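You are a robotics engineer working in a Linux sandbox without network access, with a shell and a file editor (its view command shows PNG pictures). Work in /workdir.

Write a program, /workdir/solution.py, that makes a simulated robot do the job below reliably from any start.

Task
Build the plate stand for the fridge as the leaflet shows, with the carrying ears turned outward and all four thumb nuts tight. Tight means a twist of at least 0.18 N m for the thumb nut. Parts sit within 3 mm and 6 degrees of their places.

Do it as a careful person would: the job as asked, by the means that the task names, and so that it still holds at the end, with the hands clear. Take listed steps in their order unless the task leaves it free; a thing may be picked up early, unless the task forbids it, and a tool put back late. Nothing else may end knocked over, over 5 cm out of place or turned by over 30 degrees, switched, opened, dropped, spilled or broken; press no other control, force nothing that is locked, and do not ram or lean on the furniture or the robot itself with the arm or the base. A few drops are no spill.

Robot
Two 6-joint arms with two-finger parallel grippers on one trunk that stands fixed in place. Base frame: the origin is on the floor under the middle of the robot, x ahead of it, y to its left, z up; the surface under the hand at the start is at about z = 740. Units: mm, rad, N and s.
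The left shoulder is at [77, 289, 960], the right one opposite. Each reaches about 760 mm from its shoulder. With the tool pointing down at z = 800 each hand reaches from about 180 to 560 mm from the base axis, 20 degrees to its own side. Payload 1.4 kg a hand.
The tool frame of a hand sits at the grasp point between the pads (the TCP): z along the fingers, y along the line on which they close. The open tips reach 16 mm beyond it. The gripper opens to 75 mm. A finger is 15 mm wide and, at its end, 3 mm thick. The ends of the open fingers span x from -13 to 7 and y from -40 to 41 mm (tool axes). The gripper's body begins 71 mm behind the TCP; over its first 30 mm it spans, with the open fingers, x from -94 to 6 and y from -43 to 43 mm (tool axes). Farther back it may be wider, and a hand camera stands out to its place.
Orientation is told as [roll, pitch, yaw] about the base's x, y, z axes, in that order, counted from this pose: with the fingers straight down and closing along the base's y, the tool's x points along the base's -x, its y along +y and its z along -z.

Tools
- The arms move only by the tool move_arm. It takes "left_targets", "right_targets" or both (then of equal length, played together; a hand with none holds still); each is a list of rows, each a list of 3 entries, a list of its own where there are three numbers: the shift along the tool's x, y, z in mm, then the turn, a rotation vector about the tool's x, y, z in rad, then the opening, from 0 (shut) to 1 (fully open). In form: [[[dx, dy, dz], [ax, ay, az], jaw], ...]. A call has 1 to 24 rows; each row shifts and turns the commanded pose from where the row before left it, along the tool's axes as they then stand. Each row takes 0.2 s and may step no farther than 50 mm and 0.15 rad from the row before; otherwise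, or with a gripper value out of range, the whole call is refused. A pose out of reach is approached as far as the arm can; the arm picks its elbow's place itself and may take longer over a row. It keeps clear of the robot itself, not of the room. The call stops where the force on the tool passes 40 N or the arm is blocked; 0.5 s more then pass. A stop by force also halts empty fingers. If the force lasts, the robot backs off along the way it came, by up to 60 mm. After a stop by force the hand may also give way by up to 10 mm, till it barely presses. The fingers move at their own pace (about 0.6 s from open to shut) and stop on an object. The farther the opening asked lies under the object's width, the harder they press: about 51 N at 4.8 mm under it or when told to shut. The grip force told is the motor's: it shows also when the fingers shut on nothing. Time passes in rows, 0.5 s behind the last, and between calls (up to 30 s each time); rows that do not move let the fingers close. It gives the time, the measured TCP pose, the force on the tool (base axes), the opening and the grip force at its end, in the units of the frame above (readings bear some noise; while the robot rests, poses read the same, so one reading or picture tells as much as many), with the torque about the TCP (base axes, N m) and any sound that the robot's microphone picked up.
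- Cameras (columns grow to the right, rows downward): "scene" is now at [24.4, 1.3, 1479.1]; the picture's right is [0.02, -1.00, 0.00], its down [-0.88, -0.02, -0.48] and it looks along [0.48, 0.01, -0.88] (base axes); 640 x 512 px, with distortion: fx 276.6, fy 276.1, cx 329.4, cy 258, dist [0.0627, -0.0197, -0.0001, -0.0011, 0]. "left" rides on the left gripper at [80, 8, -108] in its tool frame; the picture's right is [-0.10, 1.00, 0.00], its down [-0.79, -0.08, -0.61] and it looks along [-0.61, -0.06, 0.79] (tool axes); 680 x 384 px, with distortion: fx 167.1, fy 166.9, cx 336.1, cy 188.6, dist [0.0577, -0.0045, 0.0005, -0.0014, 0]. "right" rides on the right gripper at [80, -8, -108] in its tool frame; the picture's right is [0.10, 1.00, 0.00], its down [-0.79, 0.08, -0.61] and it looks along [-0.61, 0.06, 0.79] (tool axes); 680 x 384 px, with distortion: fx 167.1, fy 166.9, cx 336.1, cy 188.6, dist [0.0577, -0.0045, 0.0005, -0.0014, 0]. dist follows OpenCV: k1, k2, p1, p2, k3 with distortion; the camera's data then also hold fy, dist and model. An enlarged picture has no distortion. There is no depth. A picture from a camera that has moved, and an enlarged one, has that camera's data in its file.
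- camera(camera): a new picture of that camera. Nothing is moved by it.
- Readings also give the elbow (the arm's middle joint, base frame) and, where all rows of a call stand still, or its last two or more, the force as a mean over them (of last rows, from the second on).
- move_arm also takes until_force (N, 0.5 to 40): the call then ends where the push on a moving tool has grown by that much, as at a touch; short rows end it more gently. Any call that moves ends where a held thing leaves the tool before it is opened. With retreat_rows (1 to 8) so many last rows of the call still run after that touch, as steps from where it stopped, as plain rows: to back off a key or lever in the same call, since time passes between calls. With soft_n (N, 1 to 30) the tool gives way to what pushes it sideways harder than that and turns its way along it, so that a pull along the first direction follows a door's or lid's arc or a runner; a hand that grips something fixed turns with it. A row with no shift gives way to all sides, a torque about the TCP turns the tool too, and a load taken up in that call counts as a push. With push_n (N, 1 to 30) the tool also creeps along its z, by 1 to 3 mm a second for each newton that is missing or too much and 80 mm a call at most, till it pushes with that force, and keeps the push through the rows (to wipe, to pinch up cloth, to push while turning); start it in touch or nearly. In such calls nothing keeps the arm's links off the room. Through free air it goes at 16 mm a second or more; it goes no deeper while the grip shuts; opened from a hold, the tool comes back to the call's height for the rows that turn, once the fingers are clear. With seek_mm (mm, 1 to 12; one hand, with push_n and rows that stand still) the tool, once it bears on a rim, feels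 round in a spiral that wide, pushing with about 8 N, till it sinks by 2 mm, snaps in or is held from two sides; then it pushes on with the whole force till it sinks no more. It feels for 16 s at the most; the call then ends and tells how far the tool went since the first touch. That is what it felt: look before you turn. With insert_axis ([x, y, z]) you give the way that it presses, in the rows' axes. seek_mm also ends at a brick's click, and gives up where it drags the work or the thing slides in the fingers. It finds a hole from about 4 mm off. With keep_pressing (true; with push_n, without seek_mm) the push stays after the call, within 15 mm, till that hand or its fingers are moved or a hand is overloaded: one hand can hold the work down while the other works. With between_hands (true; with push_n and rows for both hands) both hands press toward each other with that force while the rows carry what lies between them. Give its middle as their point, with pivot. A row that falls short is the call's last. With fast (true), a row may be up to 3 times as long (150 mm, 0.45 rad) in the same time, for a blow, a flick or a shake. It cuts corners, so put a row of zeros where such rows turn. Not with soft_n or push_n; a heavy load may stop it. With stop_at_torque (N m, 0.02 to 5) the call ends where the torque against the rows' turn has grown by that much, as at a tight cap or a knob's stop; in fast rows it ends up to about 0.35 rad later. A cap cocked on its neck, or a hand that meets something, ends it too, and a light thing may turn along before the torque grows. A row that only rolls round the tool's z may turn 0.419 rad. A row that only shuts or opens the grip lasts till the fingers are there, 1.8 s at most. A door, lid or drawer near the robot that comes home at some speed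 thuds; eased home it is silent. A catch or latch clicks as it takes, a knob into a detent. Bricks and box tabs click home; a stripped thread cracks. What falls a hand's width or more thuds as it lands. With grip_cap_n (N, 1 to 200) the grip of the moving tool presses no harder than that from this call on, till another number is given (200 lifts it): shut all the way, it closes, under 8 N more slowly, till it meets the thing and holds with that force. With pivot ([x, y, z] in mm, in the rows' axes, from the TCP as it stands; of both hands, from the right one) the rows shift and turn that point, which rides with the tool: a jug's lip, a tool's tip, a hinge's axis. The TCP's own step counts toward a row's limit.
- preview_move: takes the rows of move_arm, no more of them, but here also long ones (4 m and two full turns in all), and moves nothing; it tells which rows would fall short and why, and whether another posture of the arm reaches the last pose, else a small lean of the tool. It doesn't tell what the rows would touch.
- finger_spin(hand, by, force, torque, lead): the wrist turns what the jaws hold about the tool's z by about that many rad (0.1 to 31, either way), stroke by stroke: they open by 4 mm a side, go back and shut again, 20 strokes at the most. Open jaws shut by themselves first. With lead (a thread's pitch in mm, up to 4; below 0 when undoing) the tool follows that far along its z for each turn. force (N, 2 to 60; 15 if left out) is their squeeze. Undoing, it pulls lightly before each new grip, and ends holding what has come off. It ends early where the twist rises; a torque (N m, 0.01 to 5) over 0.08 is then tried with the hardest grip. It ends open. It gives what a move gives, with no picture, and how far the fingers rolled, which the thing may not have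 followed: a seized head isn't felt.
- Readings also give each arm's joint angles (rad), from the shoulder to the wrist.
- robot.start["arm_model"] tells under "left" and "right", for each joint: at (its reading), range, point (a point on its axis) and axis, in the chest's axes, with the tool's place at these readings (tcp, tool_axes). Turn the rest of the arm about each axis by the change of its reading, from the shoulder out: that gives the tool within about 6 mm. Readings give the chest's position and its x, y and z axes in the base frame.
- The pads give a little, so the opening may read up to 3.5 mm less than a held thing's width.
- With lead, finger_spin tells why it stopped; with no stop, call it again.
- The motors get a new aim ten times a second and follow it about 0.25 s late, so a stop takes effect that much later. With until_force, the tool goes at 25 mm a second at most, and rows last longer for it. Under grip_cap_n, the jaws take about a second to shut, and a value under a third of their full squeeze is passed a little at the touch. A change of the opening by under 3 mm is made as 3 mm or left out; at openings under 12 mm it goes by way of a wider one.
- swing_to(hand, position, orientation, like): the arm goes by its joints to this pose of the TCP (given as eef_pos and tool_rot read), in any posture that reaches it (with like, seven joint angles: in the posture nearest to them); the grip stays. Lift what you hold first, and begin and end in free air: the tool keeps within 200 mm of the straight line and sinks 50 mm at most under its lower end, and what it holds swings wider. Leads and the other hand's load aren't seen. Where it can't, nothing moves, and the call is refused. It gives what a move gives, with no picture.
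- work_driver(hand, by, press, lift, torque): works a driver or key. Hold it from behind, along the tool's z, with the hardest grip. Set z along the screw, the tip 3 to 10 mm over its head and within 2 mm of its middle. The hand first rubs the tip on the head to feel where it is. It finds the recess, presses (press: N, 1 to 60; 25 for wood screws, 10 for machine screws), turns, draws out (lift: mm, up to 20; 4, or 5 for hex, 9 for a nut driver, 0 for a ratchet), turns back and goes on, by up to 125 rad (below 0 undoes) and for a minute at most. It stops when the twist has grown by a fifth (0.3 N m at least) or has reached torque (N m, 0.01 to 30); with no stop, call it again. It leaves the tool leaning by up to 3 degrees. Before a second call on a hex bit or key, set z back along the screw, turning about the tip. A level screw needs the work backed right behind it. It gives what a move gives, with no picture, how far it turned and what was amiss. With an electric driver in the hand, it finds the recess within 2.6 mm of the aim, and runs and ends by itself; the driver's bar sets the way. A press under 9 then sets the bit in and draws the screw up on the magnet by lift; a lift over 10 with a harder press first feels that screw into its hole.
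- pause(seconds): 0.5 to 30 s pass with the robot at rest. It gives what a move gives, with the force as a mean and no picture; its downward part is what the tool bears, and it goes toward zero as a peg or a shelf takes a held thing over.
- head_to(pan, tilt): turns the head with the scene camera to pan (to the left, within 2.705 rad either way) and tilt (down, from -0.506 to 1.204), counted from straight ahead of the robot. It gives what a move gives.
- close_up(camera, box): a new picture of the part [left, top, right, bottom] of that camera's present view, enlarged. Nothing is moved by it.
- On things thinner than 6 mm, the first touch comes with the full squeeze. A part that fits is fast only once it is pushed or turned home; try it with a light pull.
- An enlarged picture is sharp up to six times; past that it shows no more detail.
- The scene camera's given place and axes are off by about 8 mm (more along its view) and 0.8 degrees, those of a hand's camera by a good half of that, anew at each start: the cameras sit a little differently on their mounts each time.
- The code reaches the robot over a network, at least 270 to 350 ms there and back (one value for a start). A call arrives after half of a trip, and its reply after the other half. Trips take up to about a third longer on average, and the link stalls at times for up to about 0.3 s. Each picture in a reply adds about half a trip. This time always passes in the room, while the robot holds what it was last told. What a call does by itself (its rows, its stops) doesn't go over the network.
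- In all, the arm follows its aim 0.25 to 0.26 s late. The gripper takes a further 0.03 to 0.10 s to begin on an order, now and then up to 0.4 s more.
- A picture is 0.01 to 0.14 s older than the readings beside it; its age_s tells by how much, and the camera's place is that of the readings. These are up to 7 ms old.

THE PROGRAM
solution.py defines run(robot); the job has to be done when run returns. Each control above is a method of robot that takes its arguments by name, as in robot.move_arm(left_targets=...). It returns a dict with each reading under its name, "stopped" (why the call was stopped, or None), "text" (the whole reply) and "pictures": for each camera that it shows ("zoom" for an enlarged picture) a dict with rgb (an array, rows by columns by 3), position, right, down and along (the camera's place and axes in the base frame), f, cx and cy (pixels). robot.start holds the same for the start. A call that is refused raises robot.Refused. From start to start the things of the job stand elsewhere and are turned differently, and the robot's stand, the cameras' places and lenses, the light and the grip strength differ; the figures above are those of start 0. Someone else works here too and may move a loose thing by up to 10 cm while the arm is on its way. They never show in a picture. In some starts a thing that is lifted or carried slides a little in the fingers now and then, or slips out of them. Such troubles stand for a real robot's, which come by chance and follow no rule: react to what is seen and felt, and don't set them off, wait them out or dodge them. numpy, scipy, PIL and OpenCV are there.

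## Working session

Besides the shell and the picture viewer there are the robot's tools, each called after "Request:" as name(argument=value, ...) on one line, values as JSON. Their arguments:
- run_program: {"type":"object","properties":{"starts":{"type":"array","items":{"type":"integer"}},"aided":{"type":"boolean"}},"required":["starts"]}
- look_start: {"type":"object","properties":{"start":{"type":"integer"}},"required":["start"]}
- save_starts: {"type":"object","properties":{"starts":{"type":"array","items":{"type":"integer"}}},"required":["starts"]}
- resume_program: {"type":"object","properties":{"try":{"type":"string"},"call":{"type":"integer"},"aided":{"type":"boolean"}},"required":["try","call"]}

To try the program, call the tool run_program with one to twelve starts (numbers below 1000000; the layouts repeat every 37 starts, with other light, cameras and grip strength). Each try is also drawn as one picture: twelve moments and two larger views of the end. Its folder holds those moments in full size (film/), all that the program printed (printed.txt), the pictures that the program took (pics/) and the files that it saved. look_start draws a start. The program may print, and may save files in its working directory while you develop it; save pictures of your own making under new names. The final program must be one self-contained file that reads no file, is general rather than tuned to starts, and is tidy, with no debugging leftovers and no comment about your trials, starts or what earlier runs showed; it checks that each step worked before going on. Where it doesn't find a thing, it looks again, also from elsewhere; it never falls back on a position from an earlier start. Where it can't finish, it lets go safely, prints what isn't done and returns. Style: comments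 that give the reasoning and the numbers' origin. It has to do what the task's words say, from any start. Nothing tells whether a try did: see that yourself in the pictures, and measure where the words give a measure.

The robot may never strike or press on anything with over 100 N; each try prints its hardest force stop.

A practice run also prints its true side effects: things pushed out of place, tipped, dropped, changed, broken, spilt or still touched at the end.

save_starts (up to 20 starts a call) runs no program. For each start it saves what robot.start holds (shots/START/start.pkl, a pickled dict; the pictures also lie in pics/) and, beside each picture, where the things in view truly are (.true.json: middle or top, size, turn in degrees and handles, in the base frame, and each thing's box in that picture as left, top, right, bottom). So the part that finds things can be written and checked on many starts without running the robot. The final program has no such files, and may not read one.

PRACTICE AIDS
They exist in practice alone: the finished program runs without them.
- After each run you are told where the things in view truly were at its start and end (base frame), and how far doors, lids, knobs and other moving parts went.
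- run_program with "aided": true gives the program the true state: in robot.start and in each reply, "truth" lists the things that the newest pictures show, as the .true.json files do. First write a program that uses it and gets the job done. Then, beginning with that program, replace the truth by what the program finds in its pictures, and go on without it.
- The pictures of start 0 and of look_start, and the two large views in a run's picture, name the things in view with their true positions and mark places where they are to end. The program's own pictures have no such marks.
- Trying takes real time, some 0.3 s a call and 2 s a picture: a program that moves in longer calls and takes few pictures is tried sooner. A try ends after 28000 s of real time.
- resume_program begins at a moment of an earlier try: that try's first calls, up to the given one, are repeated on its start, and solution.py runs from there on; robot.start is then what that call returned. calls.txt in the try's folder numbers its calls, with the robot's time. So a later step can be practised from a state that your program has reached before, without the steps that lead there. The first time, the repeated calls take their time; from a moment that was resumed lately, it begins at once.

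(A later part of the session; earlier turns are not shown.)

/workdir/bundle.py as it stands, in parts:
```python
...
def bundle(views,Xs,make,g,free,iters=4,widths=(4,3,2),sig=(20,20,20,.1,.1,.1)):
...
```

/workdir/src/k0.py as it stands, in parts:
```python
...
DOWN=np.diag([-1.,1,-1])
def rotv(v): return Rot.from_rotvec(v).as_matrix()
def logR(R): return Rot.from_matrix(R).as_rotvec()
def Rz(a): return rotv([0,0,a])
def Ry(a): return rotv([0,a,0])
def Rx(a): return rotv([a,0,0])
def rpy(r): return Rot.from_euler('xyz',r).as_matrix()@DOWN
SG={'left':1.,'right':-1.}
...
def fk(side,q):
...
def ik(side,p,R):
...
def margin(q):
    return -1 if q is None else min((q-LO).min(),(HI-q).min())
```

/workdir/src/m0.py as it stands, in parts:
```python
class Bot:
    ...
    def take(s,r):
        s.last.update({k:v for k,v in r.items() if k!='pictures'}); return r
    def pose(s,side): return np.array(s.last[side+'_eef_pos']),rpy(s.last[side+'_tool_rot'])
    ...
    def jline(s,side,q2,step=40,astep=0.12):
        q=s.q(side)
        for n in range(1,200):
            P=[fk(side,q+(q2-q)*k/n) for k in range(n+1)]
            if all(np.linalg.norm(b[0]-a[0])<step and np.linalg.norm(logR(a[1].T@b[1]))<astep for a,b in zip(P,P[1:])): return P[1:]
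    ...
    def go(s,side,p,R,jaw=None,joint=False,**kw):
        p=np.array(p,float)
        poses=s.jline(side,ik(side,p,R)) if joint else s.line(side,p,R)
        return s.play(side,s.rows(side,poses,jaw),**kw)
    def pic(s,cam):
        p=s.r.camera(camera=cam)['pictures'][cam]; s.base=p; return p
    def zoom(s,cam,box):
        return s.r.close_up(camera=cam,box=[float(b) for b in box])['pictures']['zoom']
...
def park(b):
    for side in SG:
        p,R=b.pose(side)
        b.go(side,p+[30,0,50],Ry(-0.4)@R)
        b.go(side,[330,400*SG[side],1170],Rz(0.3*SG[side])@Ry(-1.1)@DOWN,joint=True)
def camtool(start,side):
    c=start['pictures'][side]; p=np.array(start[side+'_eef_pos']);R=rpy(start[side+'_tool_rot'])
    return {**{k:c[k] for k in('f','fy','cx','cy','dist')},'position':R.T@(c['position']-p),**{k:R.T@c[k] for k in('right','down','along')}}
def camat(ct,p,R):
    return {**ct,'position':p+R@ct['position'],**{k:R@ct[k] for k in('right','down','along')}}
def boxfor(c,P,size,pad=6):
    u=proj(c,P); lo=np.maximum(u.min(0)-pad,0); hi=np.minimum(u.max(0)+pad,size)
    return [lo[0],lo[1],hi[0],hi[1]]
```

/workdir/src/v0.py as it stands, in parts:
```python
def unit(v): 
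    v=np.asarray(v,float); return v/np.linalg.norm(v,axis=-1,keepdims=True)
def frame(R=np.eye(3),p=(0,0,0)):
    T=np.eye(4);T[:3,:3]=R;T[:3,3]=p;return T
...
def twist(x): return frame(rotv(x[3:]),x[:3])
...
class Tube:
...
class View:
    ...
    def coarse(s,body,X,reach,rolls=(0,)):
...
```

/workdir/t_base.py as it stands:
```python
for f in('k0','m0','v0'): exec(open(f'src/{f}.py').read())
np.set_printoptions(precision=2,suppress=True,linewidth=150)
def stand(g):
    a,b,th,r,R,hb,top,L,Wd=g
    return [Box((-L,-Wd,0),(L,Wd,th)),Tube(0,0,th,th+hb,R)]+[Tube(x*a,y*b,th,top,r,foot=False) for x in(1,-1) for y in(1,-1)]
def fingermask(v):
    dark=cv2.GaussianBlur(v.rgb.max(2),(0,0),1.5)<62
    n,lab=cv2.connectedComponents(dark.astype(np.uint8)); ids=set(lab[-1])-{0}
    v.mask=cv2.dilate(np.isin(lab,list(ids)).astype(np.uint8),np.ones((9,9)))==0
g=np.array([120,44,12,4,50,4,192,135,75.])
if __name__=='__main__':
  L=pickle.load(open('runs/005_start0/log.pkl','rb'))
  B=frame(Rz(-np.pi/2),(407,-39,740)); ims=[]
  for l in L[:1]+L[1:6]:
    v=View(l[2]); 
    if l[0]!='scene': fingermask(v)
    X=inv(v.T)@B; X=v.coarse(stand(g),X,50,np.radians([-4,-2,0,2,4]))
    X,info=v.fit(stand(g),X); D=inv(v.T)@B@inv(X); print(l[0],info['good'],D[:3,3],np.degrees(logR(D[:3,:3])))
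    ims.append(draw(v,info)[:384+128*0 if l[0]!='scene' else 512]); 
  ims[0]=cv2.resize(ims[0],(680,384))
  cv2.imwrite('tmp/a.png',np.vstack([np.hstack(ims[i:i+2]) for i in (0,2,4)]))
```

View /workdir/tmp/a.png

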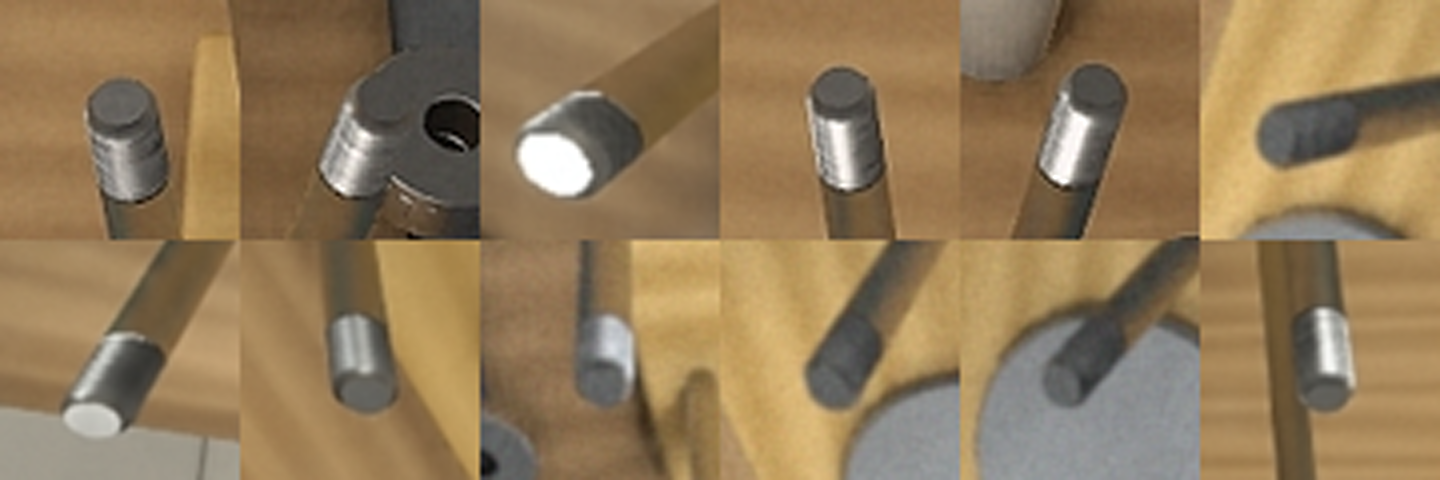

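```bash
cd /workdir; cat > t_base3.py <<'EOF'
exec(open('t_base.py').read().split("if __name__")[0]); exec(open('bundle.py').read())
def stand(g):
    a,b,th,r,R,hb,top,L,Wd,rt,ht,z0,lt=g
    XY=[(x*a,y*b) for x in(1,-1) for y in(1,-1)]
    return [Box((-L,-Wd,z0),(L,Wd,th)),Tube(0,0,th,th+hb,R)]+[Tube(x,y,th,top-lt,r,foot=False) for x,y in XY]+[Tube(x,y,top-lt,top-ht,r,foot=False) for x,y in XY]+[Tube(x,y,top-ht,top,rt,foot=False) for x,y in XY]
g=np.array([120,45,16,3.95,50.5,5,192,134.6,74.5,3.2,1,5,14])
out={}
for st in(0,9,37):
  L=pickle.load(open(f'runs/005_start{st}/log.pkl','rb')); t=[t for t in L[0][1]['truth'] if t['name']=='plate stand base'][0]
  B=frame(Rz(np.radians(t['yaw'])),t['centre'][:2]+[740]); views=[];Xs=[];LL=[]
  for l in L:
    if l[0][-3:] in('jaw','ull'): continue
    v=View(l[2])
    if l[0]!='scene': fingermask(v)
    X=inv(v.T)@B; X=v.coarse(stand(g),X,50,np.radians([-4,-2,0,2,4]))
    X,info=v.fit(stand(g),X); views.append(v);Xs.append(X);LL.append(l)
  if st==0: g=bundle(views[:37:2],Xs[:37:2],stand,g,[3,4,5,6,7,8,9,11,12],4)
  res=[]
  for v,X,l in zip(views,Xs,LL):
    X,info=v.fit(stand(g),X,(3,2,2)); res.append(dict(kind=l[0],last=l[1],X=X,T=v.T,good=info['good'],H=info['H']))
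  print(st,np.array([r['good'] for r in res]))
  out[st]=(B,res)
pickle.dump(out,open('tmp/cal.pkl','wb'))
EOF
python3 t_base3.py
cat > t_err.py <<'EOF'
for f in('k0','m0','v0'): exec(open(f'src/{f}.py').read())
from scipy.optimize import least_squares
np.set_printoptions(precision=2,suppress=True,linewidth=170)
out=pickle.load(open('tmp/cal.pkl','rb'))
for st,(B,res) in out.items():
  for side in SG:
    print(st,side)
    for r in res:
      if not r['kind'].startswith(side) or r['good']<.5: continue
      Tt=frame(rpy(r['last'][side+'_tool_rot']),r['last'][side+'_eef_pos']); M=inv(Tt)@r['T']
      true=B@inv(r['X'])@inv(M); q=ik(side,Tt[:3,3],Tt[:3,:3]); q2=ik(side,true[:3,3],true[:3,:3])
      if st==0 and q2 is not None: print(r['kind'][-4:],q,'dp',true[:3,3]-Tt[:3,3],'dR',np.degrees(logR(true[:3,:3]@Tt[:3,:3].T)),'dq',np.degrees(q2-q))
EOF
python3 t_err.py
```

```text
[120.    45.    16.     3.88  50.55   5.18 192.09 134.66  74.52   3.26   1.     5.09  13.84] 0.775
[120.    45.    16.     3.86  50.58   5.22 192.11 134.69  74.52   3.29   1.     5.09  13.77] 0.781
[120.    45.    16.     3.86  50.6    5.23 192.12 134.69  74.52   3.32   1.     5.09  13.73] 0.781
[120.    45.    16.     3.86  50.6    5.23 192.11 134.7   74.52   3.34   1.     5.1   13.71] 0.782
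0 [0.83 0.77 0.83 0.69 0.74 0.79 0.79 0.69 0.77 0.31 0.83 0.75 0.78 0.31 0.76 0.41 0.78 0.69 0.81 0.8  0.79 0.82 0.81 0.8  0.81 0.8  0.82 0.83 0.82
 0.76 0.69 0.74 0.75 0.78 0.7  0.73 0.73 0.75 0.73 0.73 0.79 0.78 0.77 0.73 0.71 0.72 0.76 0.78 0.77 0.79 0.8  0.78 0.77 0.77 0.77 0.77 0.78]
9 [0.46 0.44 0.36 0.71 0.74 0.76 0.75 0.69 0.74 0.8  0.56 0.6  0.75 0.81 0.74 0.77 0.83 0.44 0.71 0.58 0.55 0.45 0.57 0.46 0.53 0.52 0.52 0.54 0.54
 0.48 0.7  0.72 0.65 0.67 0.76 0.79 0.79 0.7  0.69 0.75 0.37 0.78 0.77 0.75 0.72 0.78 0.69 0.8  0.79 0.8  0.8  0.81 0.78 0.78 0.79 0.81 0.8 ]
37 [0.82 0.62 0.84 0.72 0.76 0.81 0.81 0.72 0.78 0.8  0.82 0.46 0.8  0.8  0.78 0.78 0.85 0.74 0.81 0.82 0.83 0.8  0.83 0.83 0.84 0.84 0.81 0.82 0.82
 0.78 0.71 0.73 0.67 0.79 0.59 0.75 0.78 0.75 0.72 0.74 0.79 0.8  0.77 0.76 0.73 0.75 0.76 0.8  0.79 0.78 0.8  0.79 0.8  0.82 0.82 0.81 0.81]
0 left
left [ 0.86 -0.33  2.    0.95  1.75  0.06] dp [ 9.8   9.57 -8.7 ] dR [3.7  1.82 0.67] dq [-2.54  3.21 -1.2   1.55  0.09 -2.21]
left [ 0.32  0.11  1.49  1.19  1.56 -0.56] dp [ 3.42  1.59 -5.93] dR [2.1  2.89 0.44] dq [ 0.14  3.7  -3.33  3.04  1.22  0.21]
left [ 0.12 -0.46  1.95  1.17  1.52 -0.55] dp [ 2.56 -0.05 -7.46] dR [1.24 3.25 0.42] dq [ 0.76  3.2  -0.9   1.05  1.25  0.7 ]
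left [0.7  0.06 1.58 1.14 1.54 0.23] dp [ 6.84  9.53 -8.66] dR [3.34 2.31 0.64] dq [-1.48  3.24 -2.2   2.88  0.81 -1.16]
left [0.59 0.14 1.42 1.37 1.5  0.76] dp [ 3.62  8.82 -7.92] dR [3.07 2.51 0.23] dq [-1.05  2.83 -1.85  2.87  1.01 -1.03]
left [0.85 0.14 1.51 1.19 1.58 0.74] dp [  8.49  12.21 -10.  ] dR [3.74 1.93 0.71] dq [-1.91  2.79 -1.61  2.85  0.75 -1.44]
left [ 1.11 -0.15  1.89  0.92  2.07 -0.6 ] dp [11.78  6.78 -8.04] dR [4.02 0.82 0.57] dq [-2.25  2.74 -0.88  0.97  0.26 -2.3 ]
left [ 0.55 -0.19  1.9   0.97  1.46  0.89] dp [  3.76   8.46 -12.38] dR [2.92 2.79 0.35] dq [-1.33  2.94 -0.94  2.03  0.57 -1.34]
left [ 0.84 -0.1   1.84  0.91  1.56  0.51] dp [  9.51  10.9  -11.62] dR [3.74 2.   0.76] dq [-2.17  3.13 -1.49  2.49  0.33 -1.74]
left [ 0.74  0.7   0.78  1.33  1.44 -1.81] dp [  2.12   3.59 -12.21] dR [3.36 2.04 0.58] dq [-0.04  5.32 -7.59  6.02  1.23  0.18]
left [ 0.38 -0.36  2.08  0.87  1.09  1.05] dp [  3.85   4.07 -14.67] dR [2.31 3.2  0.31] dq [-0.73  3.18 -0.46  1.53  0.65 -0.95]
left [ 0.35  0.45  0.95  1.43  1.4  -1.3 ] dp [ 1.49 -0.77 -6.98] dR [2.23 2.81 0.51] dq [ 0.56  4.55 -6.01  4.75  1.39  0.72]
left [0.77 0.35 1.18 1.42 1.61 0.53] dp [ 6.44 10.01 -7.37] dR [3.61 2.02 0.41] dq [-1.25  3.29 -2.93  3.55  1.09 -1.02]
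left [ 0.78 -0.19  1.99  0.75  1.67 -0.6 ] dp [  8.13   6.46 -10.45] dR [3.44 2.03 0.66] dq [-1.44  3.64 -1.9   1.99  0.48 -1.22]
left [ 0.65  0.21  1.52  0.84  1.61 -0.92] dp [ 5.41  2.88 -9.94] dR [3.1  2.28 0.49] dq [-0.31  3.79 -3.74  3.61  1.06 -0.42]
step [0.79 0.17 1.55 1.16 1.7  0.46] dp [ 8.18 11.56 -7.75] dR [3.56 2.1  0.59] dq [-1.82  3.15 -2.24  2.88  0.77 -1.44]
step [0.79 0.17 1.55 1.16 1.7  0.46] dp [ 6.88 10.67 -7.57] dR [3.52 2.08 0.41] dq [-1.56  3.04 -2.15  2.86  0.78 -1.37]
step [0.81 0.16 1.57 1.16 1.7  0.48] dp [ 8.52 12.07 -7.84] dR [3.58 2.08 0.6 ] dq [-1.96  3.07 -2.06  2.78  0.72 -1.56]
step [0.8  0.16 1.57 1.17 1.7  0.48] dp [ 6.91 10.29 -7.63] dR [3.5  2.04 0.35] dq [-1.55  3.04 -2.07  2.76  0.74 -1.41]
step [0.79 0.15 1.57 1.16 1.7  0.47] dp [ 6.82 10.13 -7.81] dR [3.53 2.06 0.34] dq [-1.5   3.09 -2.09  2.75  0.8  -1.39]
step [0.8  0.16 1.55 1.17 1.7  0.47] dp [ 8.19 11.97 -7.46] dR [3.55 2.02 0.6 ] dq [-1.87  2.99 -2.1   2.84  0.76 -1.5 ]
step [0.8  0.16 1.55 1.17 1.7  0.47] dp [ 7.06 10.25 -7.71] dR [3.55 2.06 0.35] dq [-1.54  3.11 -2.19  2.85  0.77 -1.41]
step [0.8  0.16 1.54 1.18 1.7  0.47] dp [ 7.48 10.8  -7.8 ] dR [3.56 2.04 0.42] dq [-1.65  3.07 -2.09  2.77  0.78 -1.45]
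step [0.8  0.16 1.58 1.15 1.7  0.47] dp [ 7.09 10.81 -7.33] dR [3.59 2.06 0.38] dq [-1.6   3.08 -2.18  2.89  0.8  -1.44]
step [0.8  0.16 1.57 1.16 1.7  0.47] dp [ 7.29 10.84 -7.92] dR [3.54 2.03 0.43] dq [-1.64  3.04 -2.02  2.72  0.78 -1.42]
0 right
ight [0.97 0.25 1.34 1.37 1.57 0.72] dp [ 1.44 -4.27 -2.37] dR [-0.39  0.84 -2.65] dq [-0.86 -0.28  0.94  0.15 -0.15  1.84]
ight [ 0.91 -0.28  2.18  0.64  1.94 -1.08] dp [-2.11  0.85 -3.36] dR [ 1.43  0.81 -1.14] dq [-0.    0.01  0.32 -0.28 -0.63  1.91]
ight [ 0.67 -0.2   1.97  0.81  1.68 -0.92] dp [-1.83  0.51 -1.  ] dR [ 1.31  0.78 -1.59] dq [-0.16 -0.05  0.    0.05 -0.53  2.02]
ight [ 0.36 -0.14  1.9   0.96  1.48 -1.9 ] dp [-3.61  0.97 -0.96] dR [ 1.75  0.67 -1.93] dq [-0.   -0.54  0.52 -0.23 -0.94  2.53]
ight [1.05 0.2  1.49 1.09 1.6  0.84] dp [ 1.93 -5.45 -2.69] dR [-0.34  1.24 -2.4 ] dq [-0.96 -0.29  0.87  0.39 -0.36  1.66]
ight [ 0.34 -0.24  2.09  0.77  1.25  1.23] dp [-1.25 -4.44 -1.09] dR [ 0.73  1.79 -1.69] dq [-1.17 -0.17  0.36  0.9  -0.85  1.14]
ight [ 0.68  0.    1.72  1.05  1.75 -0.1 ] dp [ 0.74 -1.96 -0.53] dR [ 0.97  0.72 -2.37] dq [-0.92  0.19 -0.25  0.32 -0.6   1.81]
ight [0.44 0.28 1.26 1.46 1.47 0.61] dp [ 0.09 -3.05  0.02] dR [ 0.19  0.8  -2.41] dq [-0.79 -0.17  0.31  0.32 -0.27  1.69]
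ight [ 0.48  0.16  1.37  1.38  1.64 -0.29] dp [ 0.24 -0.79 -0.13] dR [ 0.81  0.46 -2.69] dq [-0.66  0.31 -0.43  0.3  -0.43  2.19]
ight [ 0.66  0.05  1.66  1.2   1.47 -0.7 ] dp [-0.27 -1.07 -0.49] dR [ 0.35  0.76 -2.72] dq [-0.51  0.21 -0.16  0.1  -0.22  2.33]
ight [ 0.5  -0.62  2.07  1.15  1.47 -0.47] dp [-0.64  0.46  0.33] dR [ 1.1   0.97 -1.89] dq [-0.68  0.22 -0.26  0.17 -0.61  1.79]
ight [0.99 0.35 1.23 1.12 1.62 1.02] dp [ 1.6  -6.07 -3.14] dR [-0.14  1.44 -2.23] dq [-0.88 -0.53  1.27  0.25 -0.46  1.7 ]
ight [ 0.69  0.22  1.37  1.43  1.62 -0.91] dp [-1.91  1.42 -1.42] dR [ 0.58  0.37 -2.46] dq [ 0.01  0.17  0.   -0.16 -0.37  2.53]
ight [ 0.29 -0.18  1.73  1.24  1.49  0.15] dp [-0.08 -1.63  0.25] dR [ 0.96  0.63 -2.22] dq [-0.99 -0.03  0.02  0.21 -0.6   1.54]
ight [ 0.45 -0.57  1.96  1.24  1.83  0.11] dp [ 0.02 -1.16  0.12] dR [ 1.55  0.3  -2.15] dq [-1.56  0.02 -0.2   0.13 -1.05  1.3 ]
ight [ 0.43 -0.2   1.97  0.71  1.24  1.26] dp [-1.6  -5.52 -1.39] dR [ 0.76  1.95 -1.39] dq [-1.24 -0.4   0.55  0.95 -1.1   1.08]
ight [ 0.63 -0.12  1.74  1.42  1.49  1.26] dp [ 0.71 -4.66 -0.93] dR [-0.03  1.13 -2.83] dq [-1.38 -0.33  0.6   0.52 -0.48  1.51]
ight [ 0.79 -0.11  1.92  0.82  1.72  1.26] dp [ 0.18 -6.96 -1.89] dR [ 0.76  1.53 -2.  ] dq [-1.44 -0.67  0.88  0.52 -1.14  1.28]
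step [ 0.61 -0.05  1.8   1.1   1.68  0.29] dp [ 0.58 -2.25 -0.45] dR [ 0.59  0.6  -2.31] dq [-0.9   0.06  0.    0.27 -0.4   1.59]
step [ 0.6  -0.03  1.79  1.1   1.68  0.27] dp [ 0.3  -2.16 -0.54] dR [ 0.58  0.53 -2.3 ] dq [-0.82 -0.01  0.1   0.21 -0.33  1.65]
step [ 0.61 -0.05  1.81  1.1   1.68  0.28] dp [ 1.18 -3.48 -0.83] dR [ 0.53  0.61 -2.59] dq [-1.15  0.05  0.1   0.22 -0.36  1.6 ]
step [ 0.61 -0.04  1.8   1.1   1.68  0.28] dp [ 0.59 -2.24 -0.41] dR [ 0.59  0.62 -2.32] dq [-0.91  0.07 -0.02  0.29 -0.42  1.59]
step [ 0.62 -0.04  1.8   1.1   1.68  0.29] dp [ 1.11 -3.41 -1.08] dR [ 0.61  0.58 -2.56] dq [-1.15 -0.03  0.24  0.09 -0.4   1.6 ]
step [ 0.59 -0.04  1.8   1.1   1.67  0.27] dp [ 0.29 -2.11 -0.78] dR [ 0.57  0.53 -2.33] dq [-0.82 -0.01  0.14  0.16 -0.32  1.68]
step [ 0.6  -0.04  1.8   1.1   1.67  0.27] dp [ 1.35 -3.39 -0.79] dR [ 0.59  0.58 -2.55] dq [-1.18  0.05  0.09  0.17 -0.4   1.56]
step [ 0.6  -0.04  1.78  1.12  1.67  0.28] dp [ 1.25 -3.1  -0.67] dR [ 0.59  0.64 -2.57] dq [-1.13  0.11  0.    0.25 -0.42  1.62]
step [ 0.61 -0.04  1.81  1.09  1.68  0.28] dp [ 1.31 -3.35 -0.58] dR [ 0.57  0.61 -2.54] dq [-1.17  0.08  0.01  0.25 -0.41  1.55]
step [ 0.6  -0.04  1.81  1.1   1.67  0.28] dp [ 1.28 -2.88 -0.86] dR [ 0.58  0.65 -2.5 ] dq [-1.1   0.15  0.01  0.21 -0.43  1.58]
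9 left
9 right
37 left
37 right
```

```bash
cd /workdir; cat >> src/k0.py <<'EOF'
def chain(side,q):
    s=SG[side]; B=Rz(-s*q[0]); o=np.array([60,300*s,960.])
    p1=np.array([20,0,0.]); p2=p1+Ry(q[1])@[0,0,264]
    a=q[1]+q[2]-np.pi/2; p3=p2+Ry(a)@[245,0,60]
    a+=q[3]; p4=p3+Ry(a)@[74.05,0,0]
    R=Ry(a)@Rz(s*(q[4]-np.pi/2))@Rx(-s*q[5])@np.array([[0,0,1],[0,1,0],[-1,0,0.]])
    P=np.array([[0,0,0],p1,p2,p3,p4,p4])@B.T+o
    A=np.array([[0,0,-s],[0,1,0],[0,1,0],[0,1,0],s*Ry(a)[:,2],-s*R[:,2]])@B.T
    return P,A,o+B@(p4+R@[44,0,166.3]),B@R
def torques(side,q):
    P,A,p,R=chain(side,q)
    M=[(1,1.4,(P[1]+P[2])/2),(2,1.0,(P[2]+P[3])/2),(3,.45,(P[3]+P[4])/2),(4,.4,P[4]),(5,.7,p+R@[-40,0,-90]),(5,.1,p+R@[80,0,-108])]
    return np.array([sum(m*np.cross(c-P[j],[0,0,-9.81e-3])@A[j] for k,m,c in M if k>=j) for j in range(6)])
EOF
cat > t_err.py <<'EOF'
for f in('k0','m0','v0'): exec(open(f'src/{f}.py').read())
from scipy.optimize import least_squares
np.set_printoptions(precision=2,suppress=True,linewidth=170)
out=pickle.load(open('tmp/cal.pkl','rb'))
for st,(B,res) in out.items():
  for side in SG:
    D=[];qp=None
    for r in res:
      if r['kind']!=side: continue
      Tt=frame(rpy(r['last'][side+'_tool_rot']),r['last'][side+'_eef_pos']); M=inv(Tt)@r['T']; q=ik(side,Tt[:3,3],Tt[:3,:3])
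      sg=np.zeros(6) if qp is None else np.clip((q-qp)/0.02,-1,1); qp=q
      if r['good']>.66: D.append((q,sg,M,r['X'],torques(side,q)))
    def resid(x,use):
      R=[]
      for q,sg,M,X,tq in D:
        p,Rr=fk(side,q+x[:6]+use[0]*x[18:24]*tq+use[1]*x[24:30]*sg); T=frame(Rr,p)
        true=B@twist(x[12:18])@inv(X)@inv(M@twist(x[6:12])); E=inv(T)@true
        R+=[*E[:3,3],*(logR(E[:3,:3])*200)]
      return np.r_[R,x[:6]/.05*.3,x[6:9]/4*.3,x[9:12]/.008*.3,x[12:15]/.5*.3,x[15:17]/.0003,x[17]/.006*.3,x[18:24]/.01*.3,x[24:30]/.01*.3]
    print(st,side,len(D))
    for use in((0,0),(1,0),(1,1)):
      s=least_squares(resid,np.zeros(30),args=(use,),x_scale='jac'); x=s.x; r=s.fun[:6*len(D)].reshape(-1,6)
      print('  ',use,'rms',r[:,:3].std(0),np.degrees(r[:,3:].std(0)/200),'off',np.degrees(x[:6]),'cam',x[6:9],np.degrees(x[9:12]))
    print('      k deg/Nm',np.degrees(x[18:24]),'backlash',np.degrees(x[24:30]),'B',x[12:15],np.degrees(x[17]).round(2))
print(np.array([d[4] for d in D]).std(0),np.array([d[4] for d in D]).mean(0))
EOF
python3 t_err.py
```

```text
0 left 15
   (0, 0) rms [0.87 0.81 0.91] [0.13 0.17 0.15] off [-0.66  0.14  0.72  2.87  0.95 -0.08] cam [2.45 0.05 5.85] [0.11 0.24 0.05]
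   (1, 0) rms [0.83 0.86 0.8 ] [0.14 0.13 0.15] off [-0.66 -0.03 -2.74  3.29  0.94 -0.1 ] cam [ 2.44 -0.72  7.15] [0.16 0.25 0.05]
   (1, 1) rms [0.75 0.64 0.74] [0.13 0.15 0.14] off [-0.73  0.36 -2.97  3.34  0.96 -0.2 ] cam [ 2.25 -0.43  6.35] [ 0.13  0.22 -0.  ]
      k deg/Nm [ 0.    0.02  0.54 -0.44  0.26 -0.36] backlash [-0.17 -0.01  0.07 -0.01  0.   -0.03] B [-5.27 -5.58 -1.11] 0.52
0 right 18
   (0, 0) rms [0.62 0.86 0.79] [0.16 0.13 0.21] off [-0.48 -0.    0.27  0.23 -0.8   1.98] cam [-1.87  2.47  1.12] [-0.15 -0.53 -0.17]
   (1, 0) rms [0.61 0.69 0.64] [0.12 0.13 0.21] off [-0.43 -0.87  0.39  0.15 -0.73  2.13] cam [-1.87  2.05  1.85] [-0.01 -0.48 -0.16]
   (1, 1) rms [0.38 0.56 0.67] [0.12 0.12 0.14] off [-0.44 -0.62  0.05  0.13 -0.71  2.15] cam [-1.72  2.17  1.18] [-0.02 -0.46 -0.15]
      k deg/Nm [ 0.    0.07  0.08  0.06  0.68 -0.6 ] backlash [-0.13 -0.05 -0.06 -0.07 -0.02 -0.09] B [-0.41  0.44  0.27] -0.2
9 left 13
   (0, 0) rms [0.72 0.73 0.69] [0.09 0.13 0.12] off [-0.74  0.23  0.39  3.14  0.5  -3.75] cam [ 2.5  -0.26  1.84] [ 0.05 -0.06 -0.01]
   (1, 0) rms [0.7  0.81 0.63] [0.11 0.1  0.13] off [-0.73  0.44 -2.64  3.6   0.53 -3.75] cam [ 2.46 -0.59  2.52] [-0.   -0.08 -0.03]
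   (1, 1) rms [0.62 0.54 0.54] [0.12 0.1  0.09] off [-0.77  0.74 -2.83  3.64  0.5  -3.87] cam [ 2.4  -0.49  1.83] [ 0.02 -0.05 -0.08]
      k deg/Nm [ 0.    0.    0.43 -0.51 -0.3   0.18] backlash [-0.16 -0.01  0.09  0.01 -0.   -0.01] B [-4.04 -4.21 -1.36] 0.93
9 right 15
   (0, 0) rms [0.68 0.6  1.04] [0.2  0.19 0.2 ] off [ 0.14  0.03  0.58 -1.1   0.13  3.64] cam [ 1.52  2.28 -7.8 ] [-0.11  0.32  0.45]
   (1, 0) rms [0.62 0.56 0.96] [0.19 0.19 0.19] off [ 0.12 -0.61 -0.57 -0.97  0.12  3.65] cam [ 1.52  2.17 -7.38] [-0.01  0.34  0.43]
   (1, 1) rms [0.39 0.49 0.96] [0.18 0.17 0.13] off [ 0.1  -0.44 -1.04 -0.97  0.13  3.64] cam [ 1.75  2.14 -7.87] [-0.03  0.33  0.45]
      k deg/Nm [-0.    0.07  0.3  -0.28  0.2  -0.5 ] backlash [-0.12 -0.07 -0.06 -0.02 -0.04 -0.08] B [-1.35  2.17 -0.66] 0.46
37 left 16
   (0, 0) rms [0.8  0.79 0.95] [0.14 0.16 0.16] off [-0.74  0.14  0.6   2.95  0.85 -0.44] cam [ 0.13  1.27 -2.38] [-0.08  0.1   0.01]
   (1, 0) rms [0.8  0.9  0.88] [0.15 0.14 0.15] off [-0.72  0.26 -2.67  3.41  0.87 -0.45] cam [ 0.07  0.7  -1.39] [-0.07  0.1  -0.01]
   (1, 1) rms [0.75 0.74 0.83] [0.15 0.14 0.16] off [-0.75  0.67 -2.93  3.43  0.83 -0.54] cam [ 0.13  0.81 -2.06] [-0.05  0.1  -0.02]
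      k deg/Nm [-0.   -0.01  0.48 -0.39  0.13 -0.43] backlash [-0.15  0.04  0.08  0.03 -0.01 -0.05] B [-4.52 -4.81 -0.9 ] 0.5
37 right 17
   (0, 0) rms [0.85 1.37 1.44] [0.16 0.21 0.22] off [-0.43 -0.06  0.28  0.28 -0.6   2.22] cam [ 1.56  6.28 -6.18] [-0.46 -0.05 -0.01]
   (1, 0) rms [0.8  1.2  1.29] [0.15 0.18 0.22] off [-0.37 -1.15  1.77 -0.06 -0.51  2.34] cam [ 1.63  5.83 -5.55] [-0.24 -0.01  0.04]
   (1, 1) rms [0.74 0.96 1.27] [0.15 0.2  0.16] off [-0.34 -1.01  1.1  -0.07 -0.48  2.37] cam [ 1.82  5.64 -5.93] [-0.26 -0.04  0.07]
      k deg/Nm [-0.    0.1  -0.06  0.36  1.19 -0.41] backlash [-0.17 -0.03  0.05  0.01 -0.04 -0.04] B [-0.05 -0.09 -0.23] -0.33
[0.   2.2  0.31 0.26 0.14 0.05] [ 0.    5.25  5.69  0.49 -0.    0.  ]
```

```bash
cd /workdir; cat > t_fr.py <<'EOF'
for f in('k0','m0','v0'): exec(open(f'src/{f}.py').read())
import re
np.set_printoptions(precision=2,suppress=True,linewidth=170)
img=np.full((6*150,1500,3),255,np.uint8)
col=0
for st in (0,9):
  lines=open(f'runs/005_start{st}/printed.txt').read().split('\n')
  for side in SG:
    i=[k for k,l in enumerate(lines) if l.startswith(side+' aim')][0]
    num=lambda l:[float(x) for x in re.findall(r'-?\d+\.?\d*',l)]
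    a=num(lines[i]); p=np.array(a[:3]);p0=np.array(a[3:]); R=Rz(-.3*SG[side])@Ry(-.3)@DOWN
    C=[];M=[];c=p.copy()
    for l in lines[i+1:i+73]:
        a=num(l); c[int(a[0])]+=a[1]; C.append(ik(side,c,R)); M.append(ik(side,p0+a[2:5],rotv(np.radians(a[5:8]))@R))
    C=np.array(C);M=np.array(M); E=(C-M)*1000
    print(st,side,'err range mrad',E.max(0)-E.min(0),'cmd range',np.ptp(C,axis=0)*1000)
    for j in range(6):
        for A,cl in((C,(0,0,255)),(M,(255,0,0))):
            y=(A[:,j]-A[:,j].mean())*1000*2.5
            cv2.polylines(img,[np.column_stack([col*375+np.arange(72)*5,j*150+75-y]).astype(np.int32)],False,cl,1,cv2.LINE_AA)
    col+=1
cv2.imwrite('tmp/a.png',img)
# long moves: aim vs got
for st in(0,9,37):
  L=pickle.load(open(f'runs/005_start{st}/log.pkl','rb'))
  for side in SG:
    qp=None;A=[];Y=[]
    for l in L:
      if l[0]!=side: continue
      qc=ik(side,l[3],l[4]);qm=ik(side,np.array(l[1][side+'_eef_pos']),rpy(l[1][side+'_tool_rot']))
      if qp is not None:
        sg=np.sign(qc-qp)
        if len(A): Y.append((qc-qm)*1000); 
        A.append(sg)
      qp=qc
    A=np.array(A);Y=np.array(Y); dS=A[1:]-A[:-1]
    print(st,side,'delta',np.array([dS[:,j]@Y[:,j]/(dS[:,j]@dS[:,j]) for j in range(6)]),'res',np.array([np.std(Y[:,j]-dS[:,j]*(dS[:,j]@Y[:,j]/(dS[:,j]@dS[:,j]))) for j in range(6)]))
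EOF
python3 t_fr.py
```

```text
0 left err range mrad [14.51 27.96 27.89 23.33  6.98 20.51] cmd range [26.06 34.42 52.57 48.42  6.83 25.4 ]
0 right err range mrad [13.6  28.35 23.83 20.27 10.56 17.05] cmd range [35.31 36.74 51.   47.54  9.99 34.  ]
9 left err range mrad [13.37 29.55 30.88 32.09  8.47 19.3 ] cmd range [25.85 34.27 52.69 48.47  6.8  25.19]
9 right err range mrad [11.76 21.98 25.27 23.82 10.06 25.98] cmd range [35.14 36.93 51.02 47.57  9.97 33.83]
0 left delta [ 4.17 11.01 11.43 11.09  6.41 10.83] res [ 5.34  8.9  13.04  9.23  6.04  4.55]
0 right delta [3.78 9.49 7.75 7.43 8.03 6.01] res [6.26 5.35 6.36 6.39 6.75 8.27]
9 left delta [ 5.28 10.89 10.68 12.58  8.21  8.56] res [ 4.63  5.34 10.02  5.61  7.76  3.76]
9 right delta [3.97 7.48 5.68 7.97 9.47 8.82] res [4.98 6.15 6.51 3.64 5.36 6.4 ]
37 left delta [4.83 7.91 7.   7.98 7.64 9.78] res [ 6.6   6.84 10.22  7.34  7.05  5.38]
37 right delta [4.1  9.99 7.82 8.63 7.8  5.33] res [5.49 5.82 7.53 5.35 5.23 5.69]
```

View /workdir/tmp/a.png

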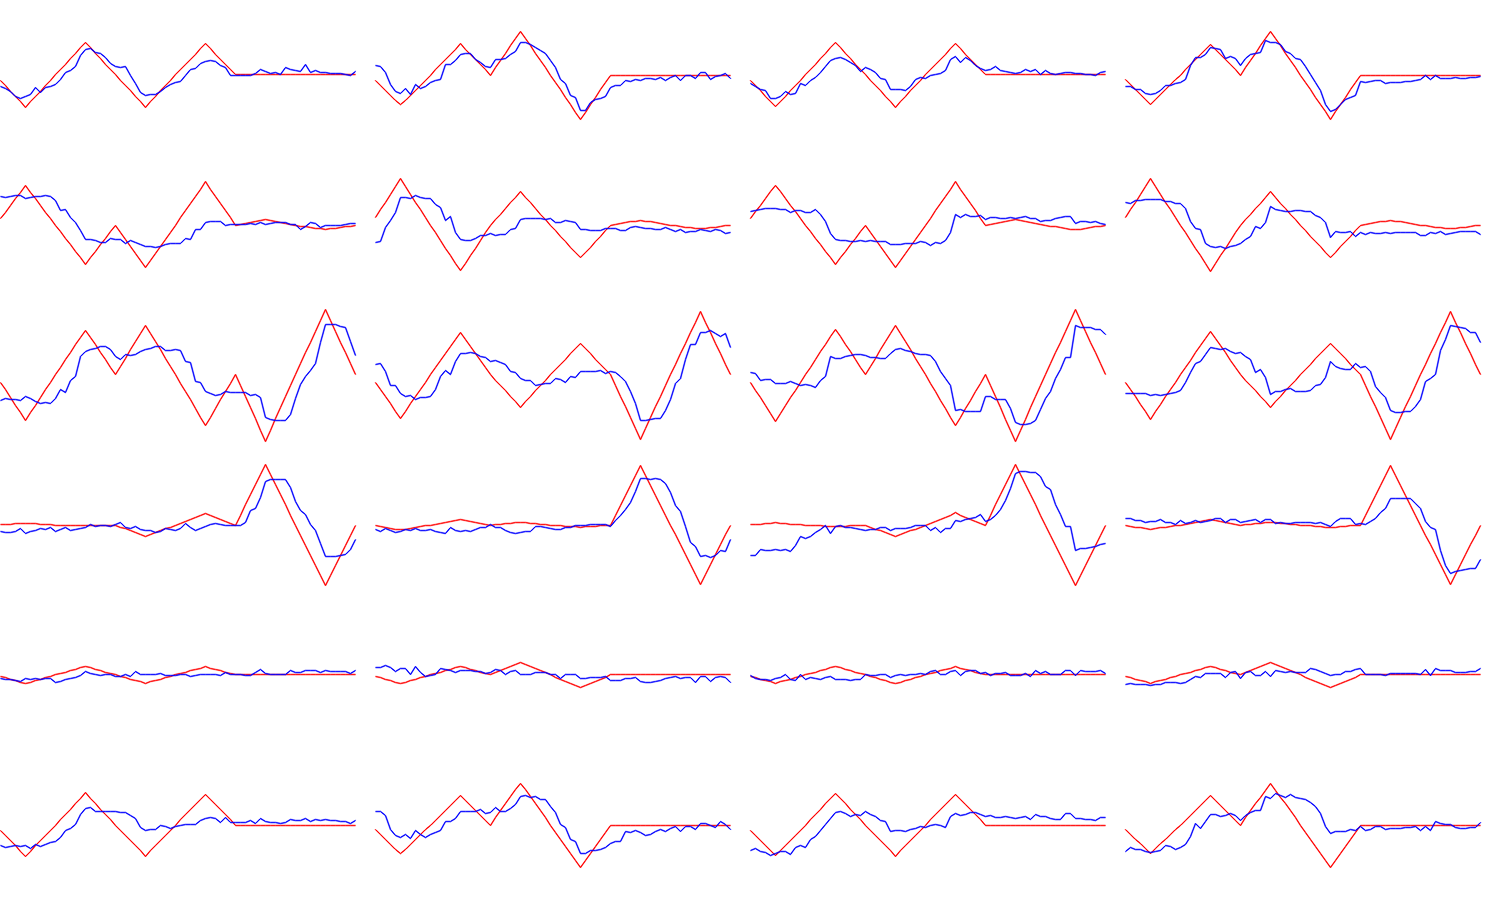

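```bash
cd /workdir; cat > src/e_geo.py <<'EOF'
def torpy(R): return [float(a) for a in Rot.from_matrix(R@DOWN.T).as_euler('xyz')]
def expA(b,robot,log):
    c=b.pic('scene'); side='right'; rng=np.random.default_rng(0)
    for name,d in(('y',[0,1,0]),('-y',[0,-1,0]),('x',[1,0,0]),('-x',[-1,0,0]),('xz',[.7,0,.7]),('-xz',[-.7,.3,.6])):
        best=None
        for k in range(1500):
            m=np.array([rng.uniform(220,330),rng.uniform(-150,30),rng.uniform(1130,1230)]); e=unit(c['position']-m)
            R=Rot.align_vectors([e],[unit(d)])[0].as_matrix(); R=rotv(e*rng.uniform(-np.pi,np.pi))@R
            p=m-R@[-10,0,-70]; q=ik(side,p,R)
            if margin(q)<.1 or p[2]<1050 or (p+R@[100,0,-108])[2]<1050 or q[0]>1.0: continue
            if min(a[2] for a,_ in b.jline(side,q))<1030: continue
            sc=np.abs(q-b.q(side)).sum()
            if best is None or sc<best[0]: best=(sc,p,R)
            if k>400: break
        if best is None: print('none',name); continue
        b.go(side,best[1],best[2],joint=True)
        p,R=b.pose(side); P=[p+R@[x,y,z] for x in(-110,120) for y in(-80,80) for z in(25,-200)]
        log.append((name,dict(b.last),b.zoom('scene',boxfor(c,P,[640,512],0))))
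def expB(b,robot,log):
    rng=np.random.default_rng(0)
    for side,p,R in(('right',np.array([350,-130,990.]),Rz(.5)@Ry(-.3)@DOWN),('left',np.array([330,50,970.]),Rz(np.pi/2)@DOWN)):
        b.go(side,p+[0,0,15],Ry(-.1)@R,joint=True)
        r=b.take(robot.swing_to(hand=side,position=list(map(float,p)),orientation=torpy(R))); print(r['text'][:200]); cmd=[p,R]
        def play(Q,**kw):
            rows=[]
            for q in Q:
                p2,R2=fk(side,q); rows.append([list(cmd[1].T@(p2-cmd[0])),list(logR(cmd[1].T@R2)),1]); cmd[:]=p2,R2
            b.play(side,rows,**kw); return ik(side,*b.pose(side))
        q0=ik(side,p,R); dn=ik(side,p-[0,0,10],R)-q0; sg=np.where(abs(dn)>.003,np.sign(dn),1); dl=np.array([6,13,13,13,11,11])*1e-3
        print(side,'dn',dn*1000)
        for name,seq in(('1row',[3,0]),('2row',[4,4,2,0]),('slow',[4,4,2.5,1.5,.8,.3,0]),('dither',[3,-2.2,1.7,-1.3,1,-.8,.6,-.4,0])):
            E=[];E2=[]
            for k in range(5):
                d=rng.uniform(-2,2,3); qt=ik(side,p+d,R); play([qt-sg*dl*a for a in seq]); E.append(b.pose(side)[0]-p-d); 
                if k==0: print('  joint err',((qt-ik(side,*b.pose(side)))*1000).round(1))
                q2=ik(side,p+d-[0,0,10],R); play([(qt+q2)/2,q2]); E2.append(b.pose(side)[0]-p-d+[0,0,10])
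            print(name,'mean',np.mean(E,0).round(1),'sd',np.std(E,0).round(2),'then',(np.mean(E2,0)-np.mean(E,0)).round(1),np.std(np.array(E2)-E,0).round(2))
        b.go(side,[330,400*SG[side],1170],Rz(0.3*SG[side])@Ry(-1.1)@DOWN,joint=True,jaw=1)
def expC(b,robot,log,side):
    T={'left':[('ear',[302,352,764],75),('ear',[309,187,764],75),('bar',[404,295,762],150)],
       'right':[('ring',[320,-292,755],80),('nut',[447,-258,755],30),('short',[489,-418,777],50),('long',[535,-253,787],60)]}[side]
    ct=camtool(robot.start,side)
    for name,C,r in T:
        C=np.array(C,float)
        for yaw,pit in((0,0.0),(1.4,0.0),(-1.3,0.0),(0,.55)):
            R=Ry(-pit)@Rz(yaw)@DOWN; 
            p=C-R@[15,0,0]; p=p-R[:,2]*(max(C[2]+r*.5+50,860 if side=='right' else 800)-p[2])/-R[2,2]
            if margin(ik(side,p,R))<.03: R=Ry(-.3)@R
            if margin(ik(side,p,R))<.03 or abs((p+R@[100,0,-108])[1]+39)<190 : continue
            if b.pose(side)[0][2]>1000: b.go(side,[300,330*SG[side],950],Ry(-.2)@DOWN,joint=True)
            b.go(side,p,R,joint=True)
            P=[C+[x*r,y*r,z*r*.6] for x in(1,-1) for y in(1,-1) for z in (1,-1)]
            log.append((name,dict(b.last),b.zoom(side,boxfor(camat(ct,*b.pose(side)),P,[680,384],8)),C,side))
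def run(robot):
    np.set_printoptions(precision=2,suppress=True)
    b=Bot(robot); log=[]; st=int(os.getcwd().split('start')[-1])
    park(b); b.take(robot.head_to(pan=0.0,tilt=1.03))
    try:
        if st==0: expA(b,robot,log)
        if st==37: expB(b,robot,log)
        if st==74: expC(b,robot,log,'left')
        if st==111: expC(b,robot,log,'right')
    finally: pickle.dump(log,open('log.pkl','wb'))
EOF
cat src/k0.py src/m0.py src/v0.py src/e_geo.py > solution.py
```

```text
(no output)
```

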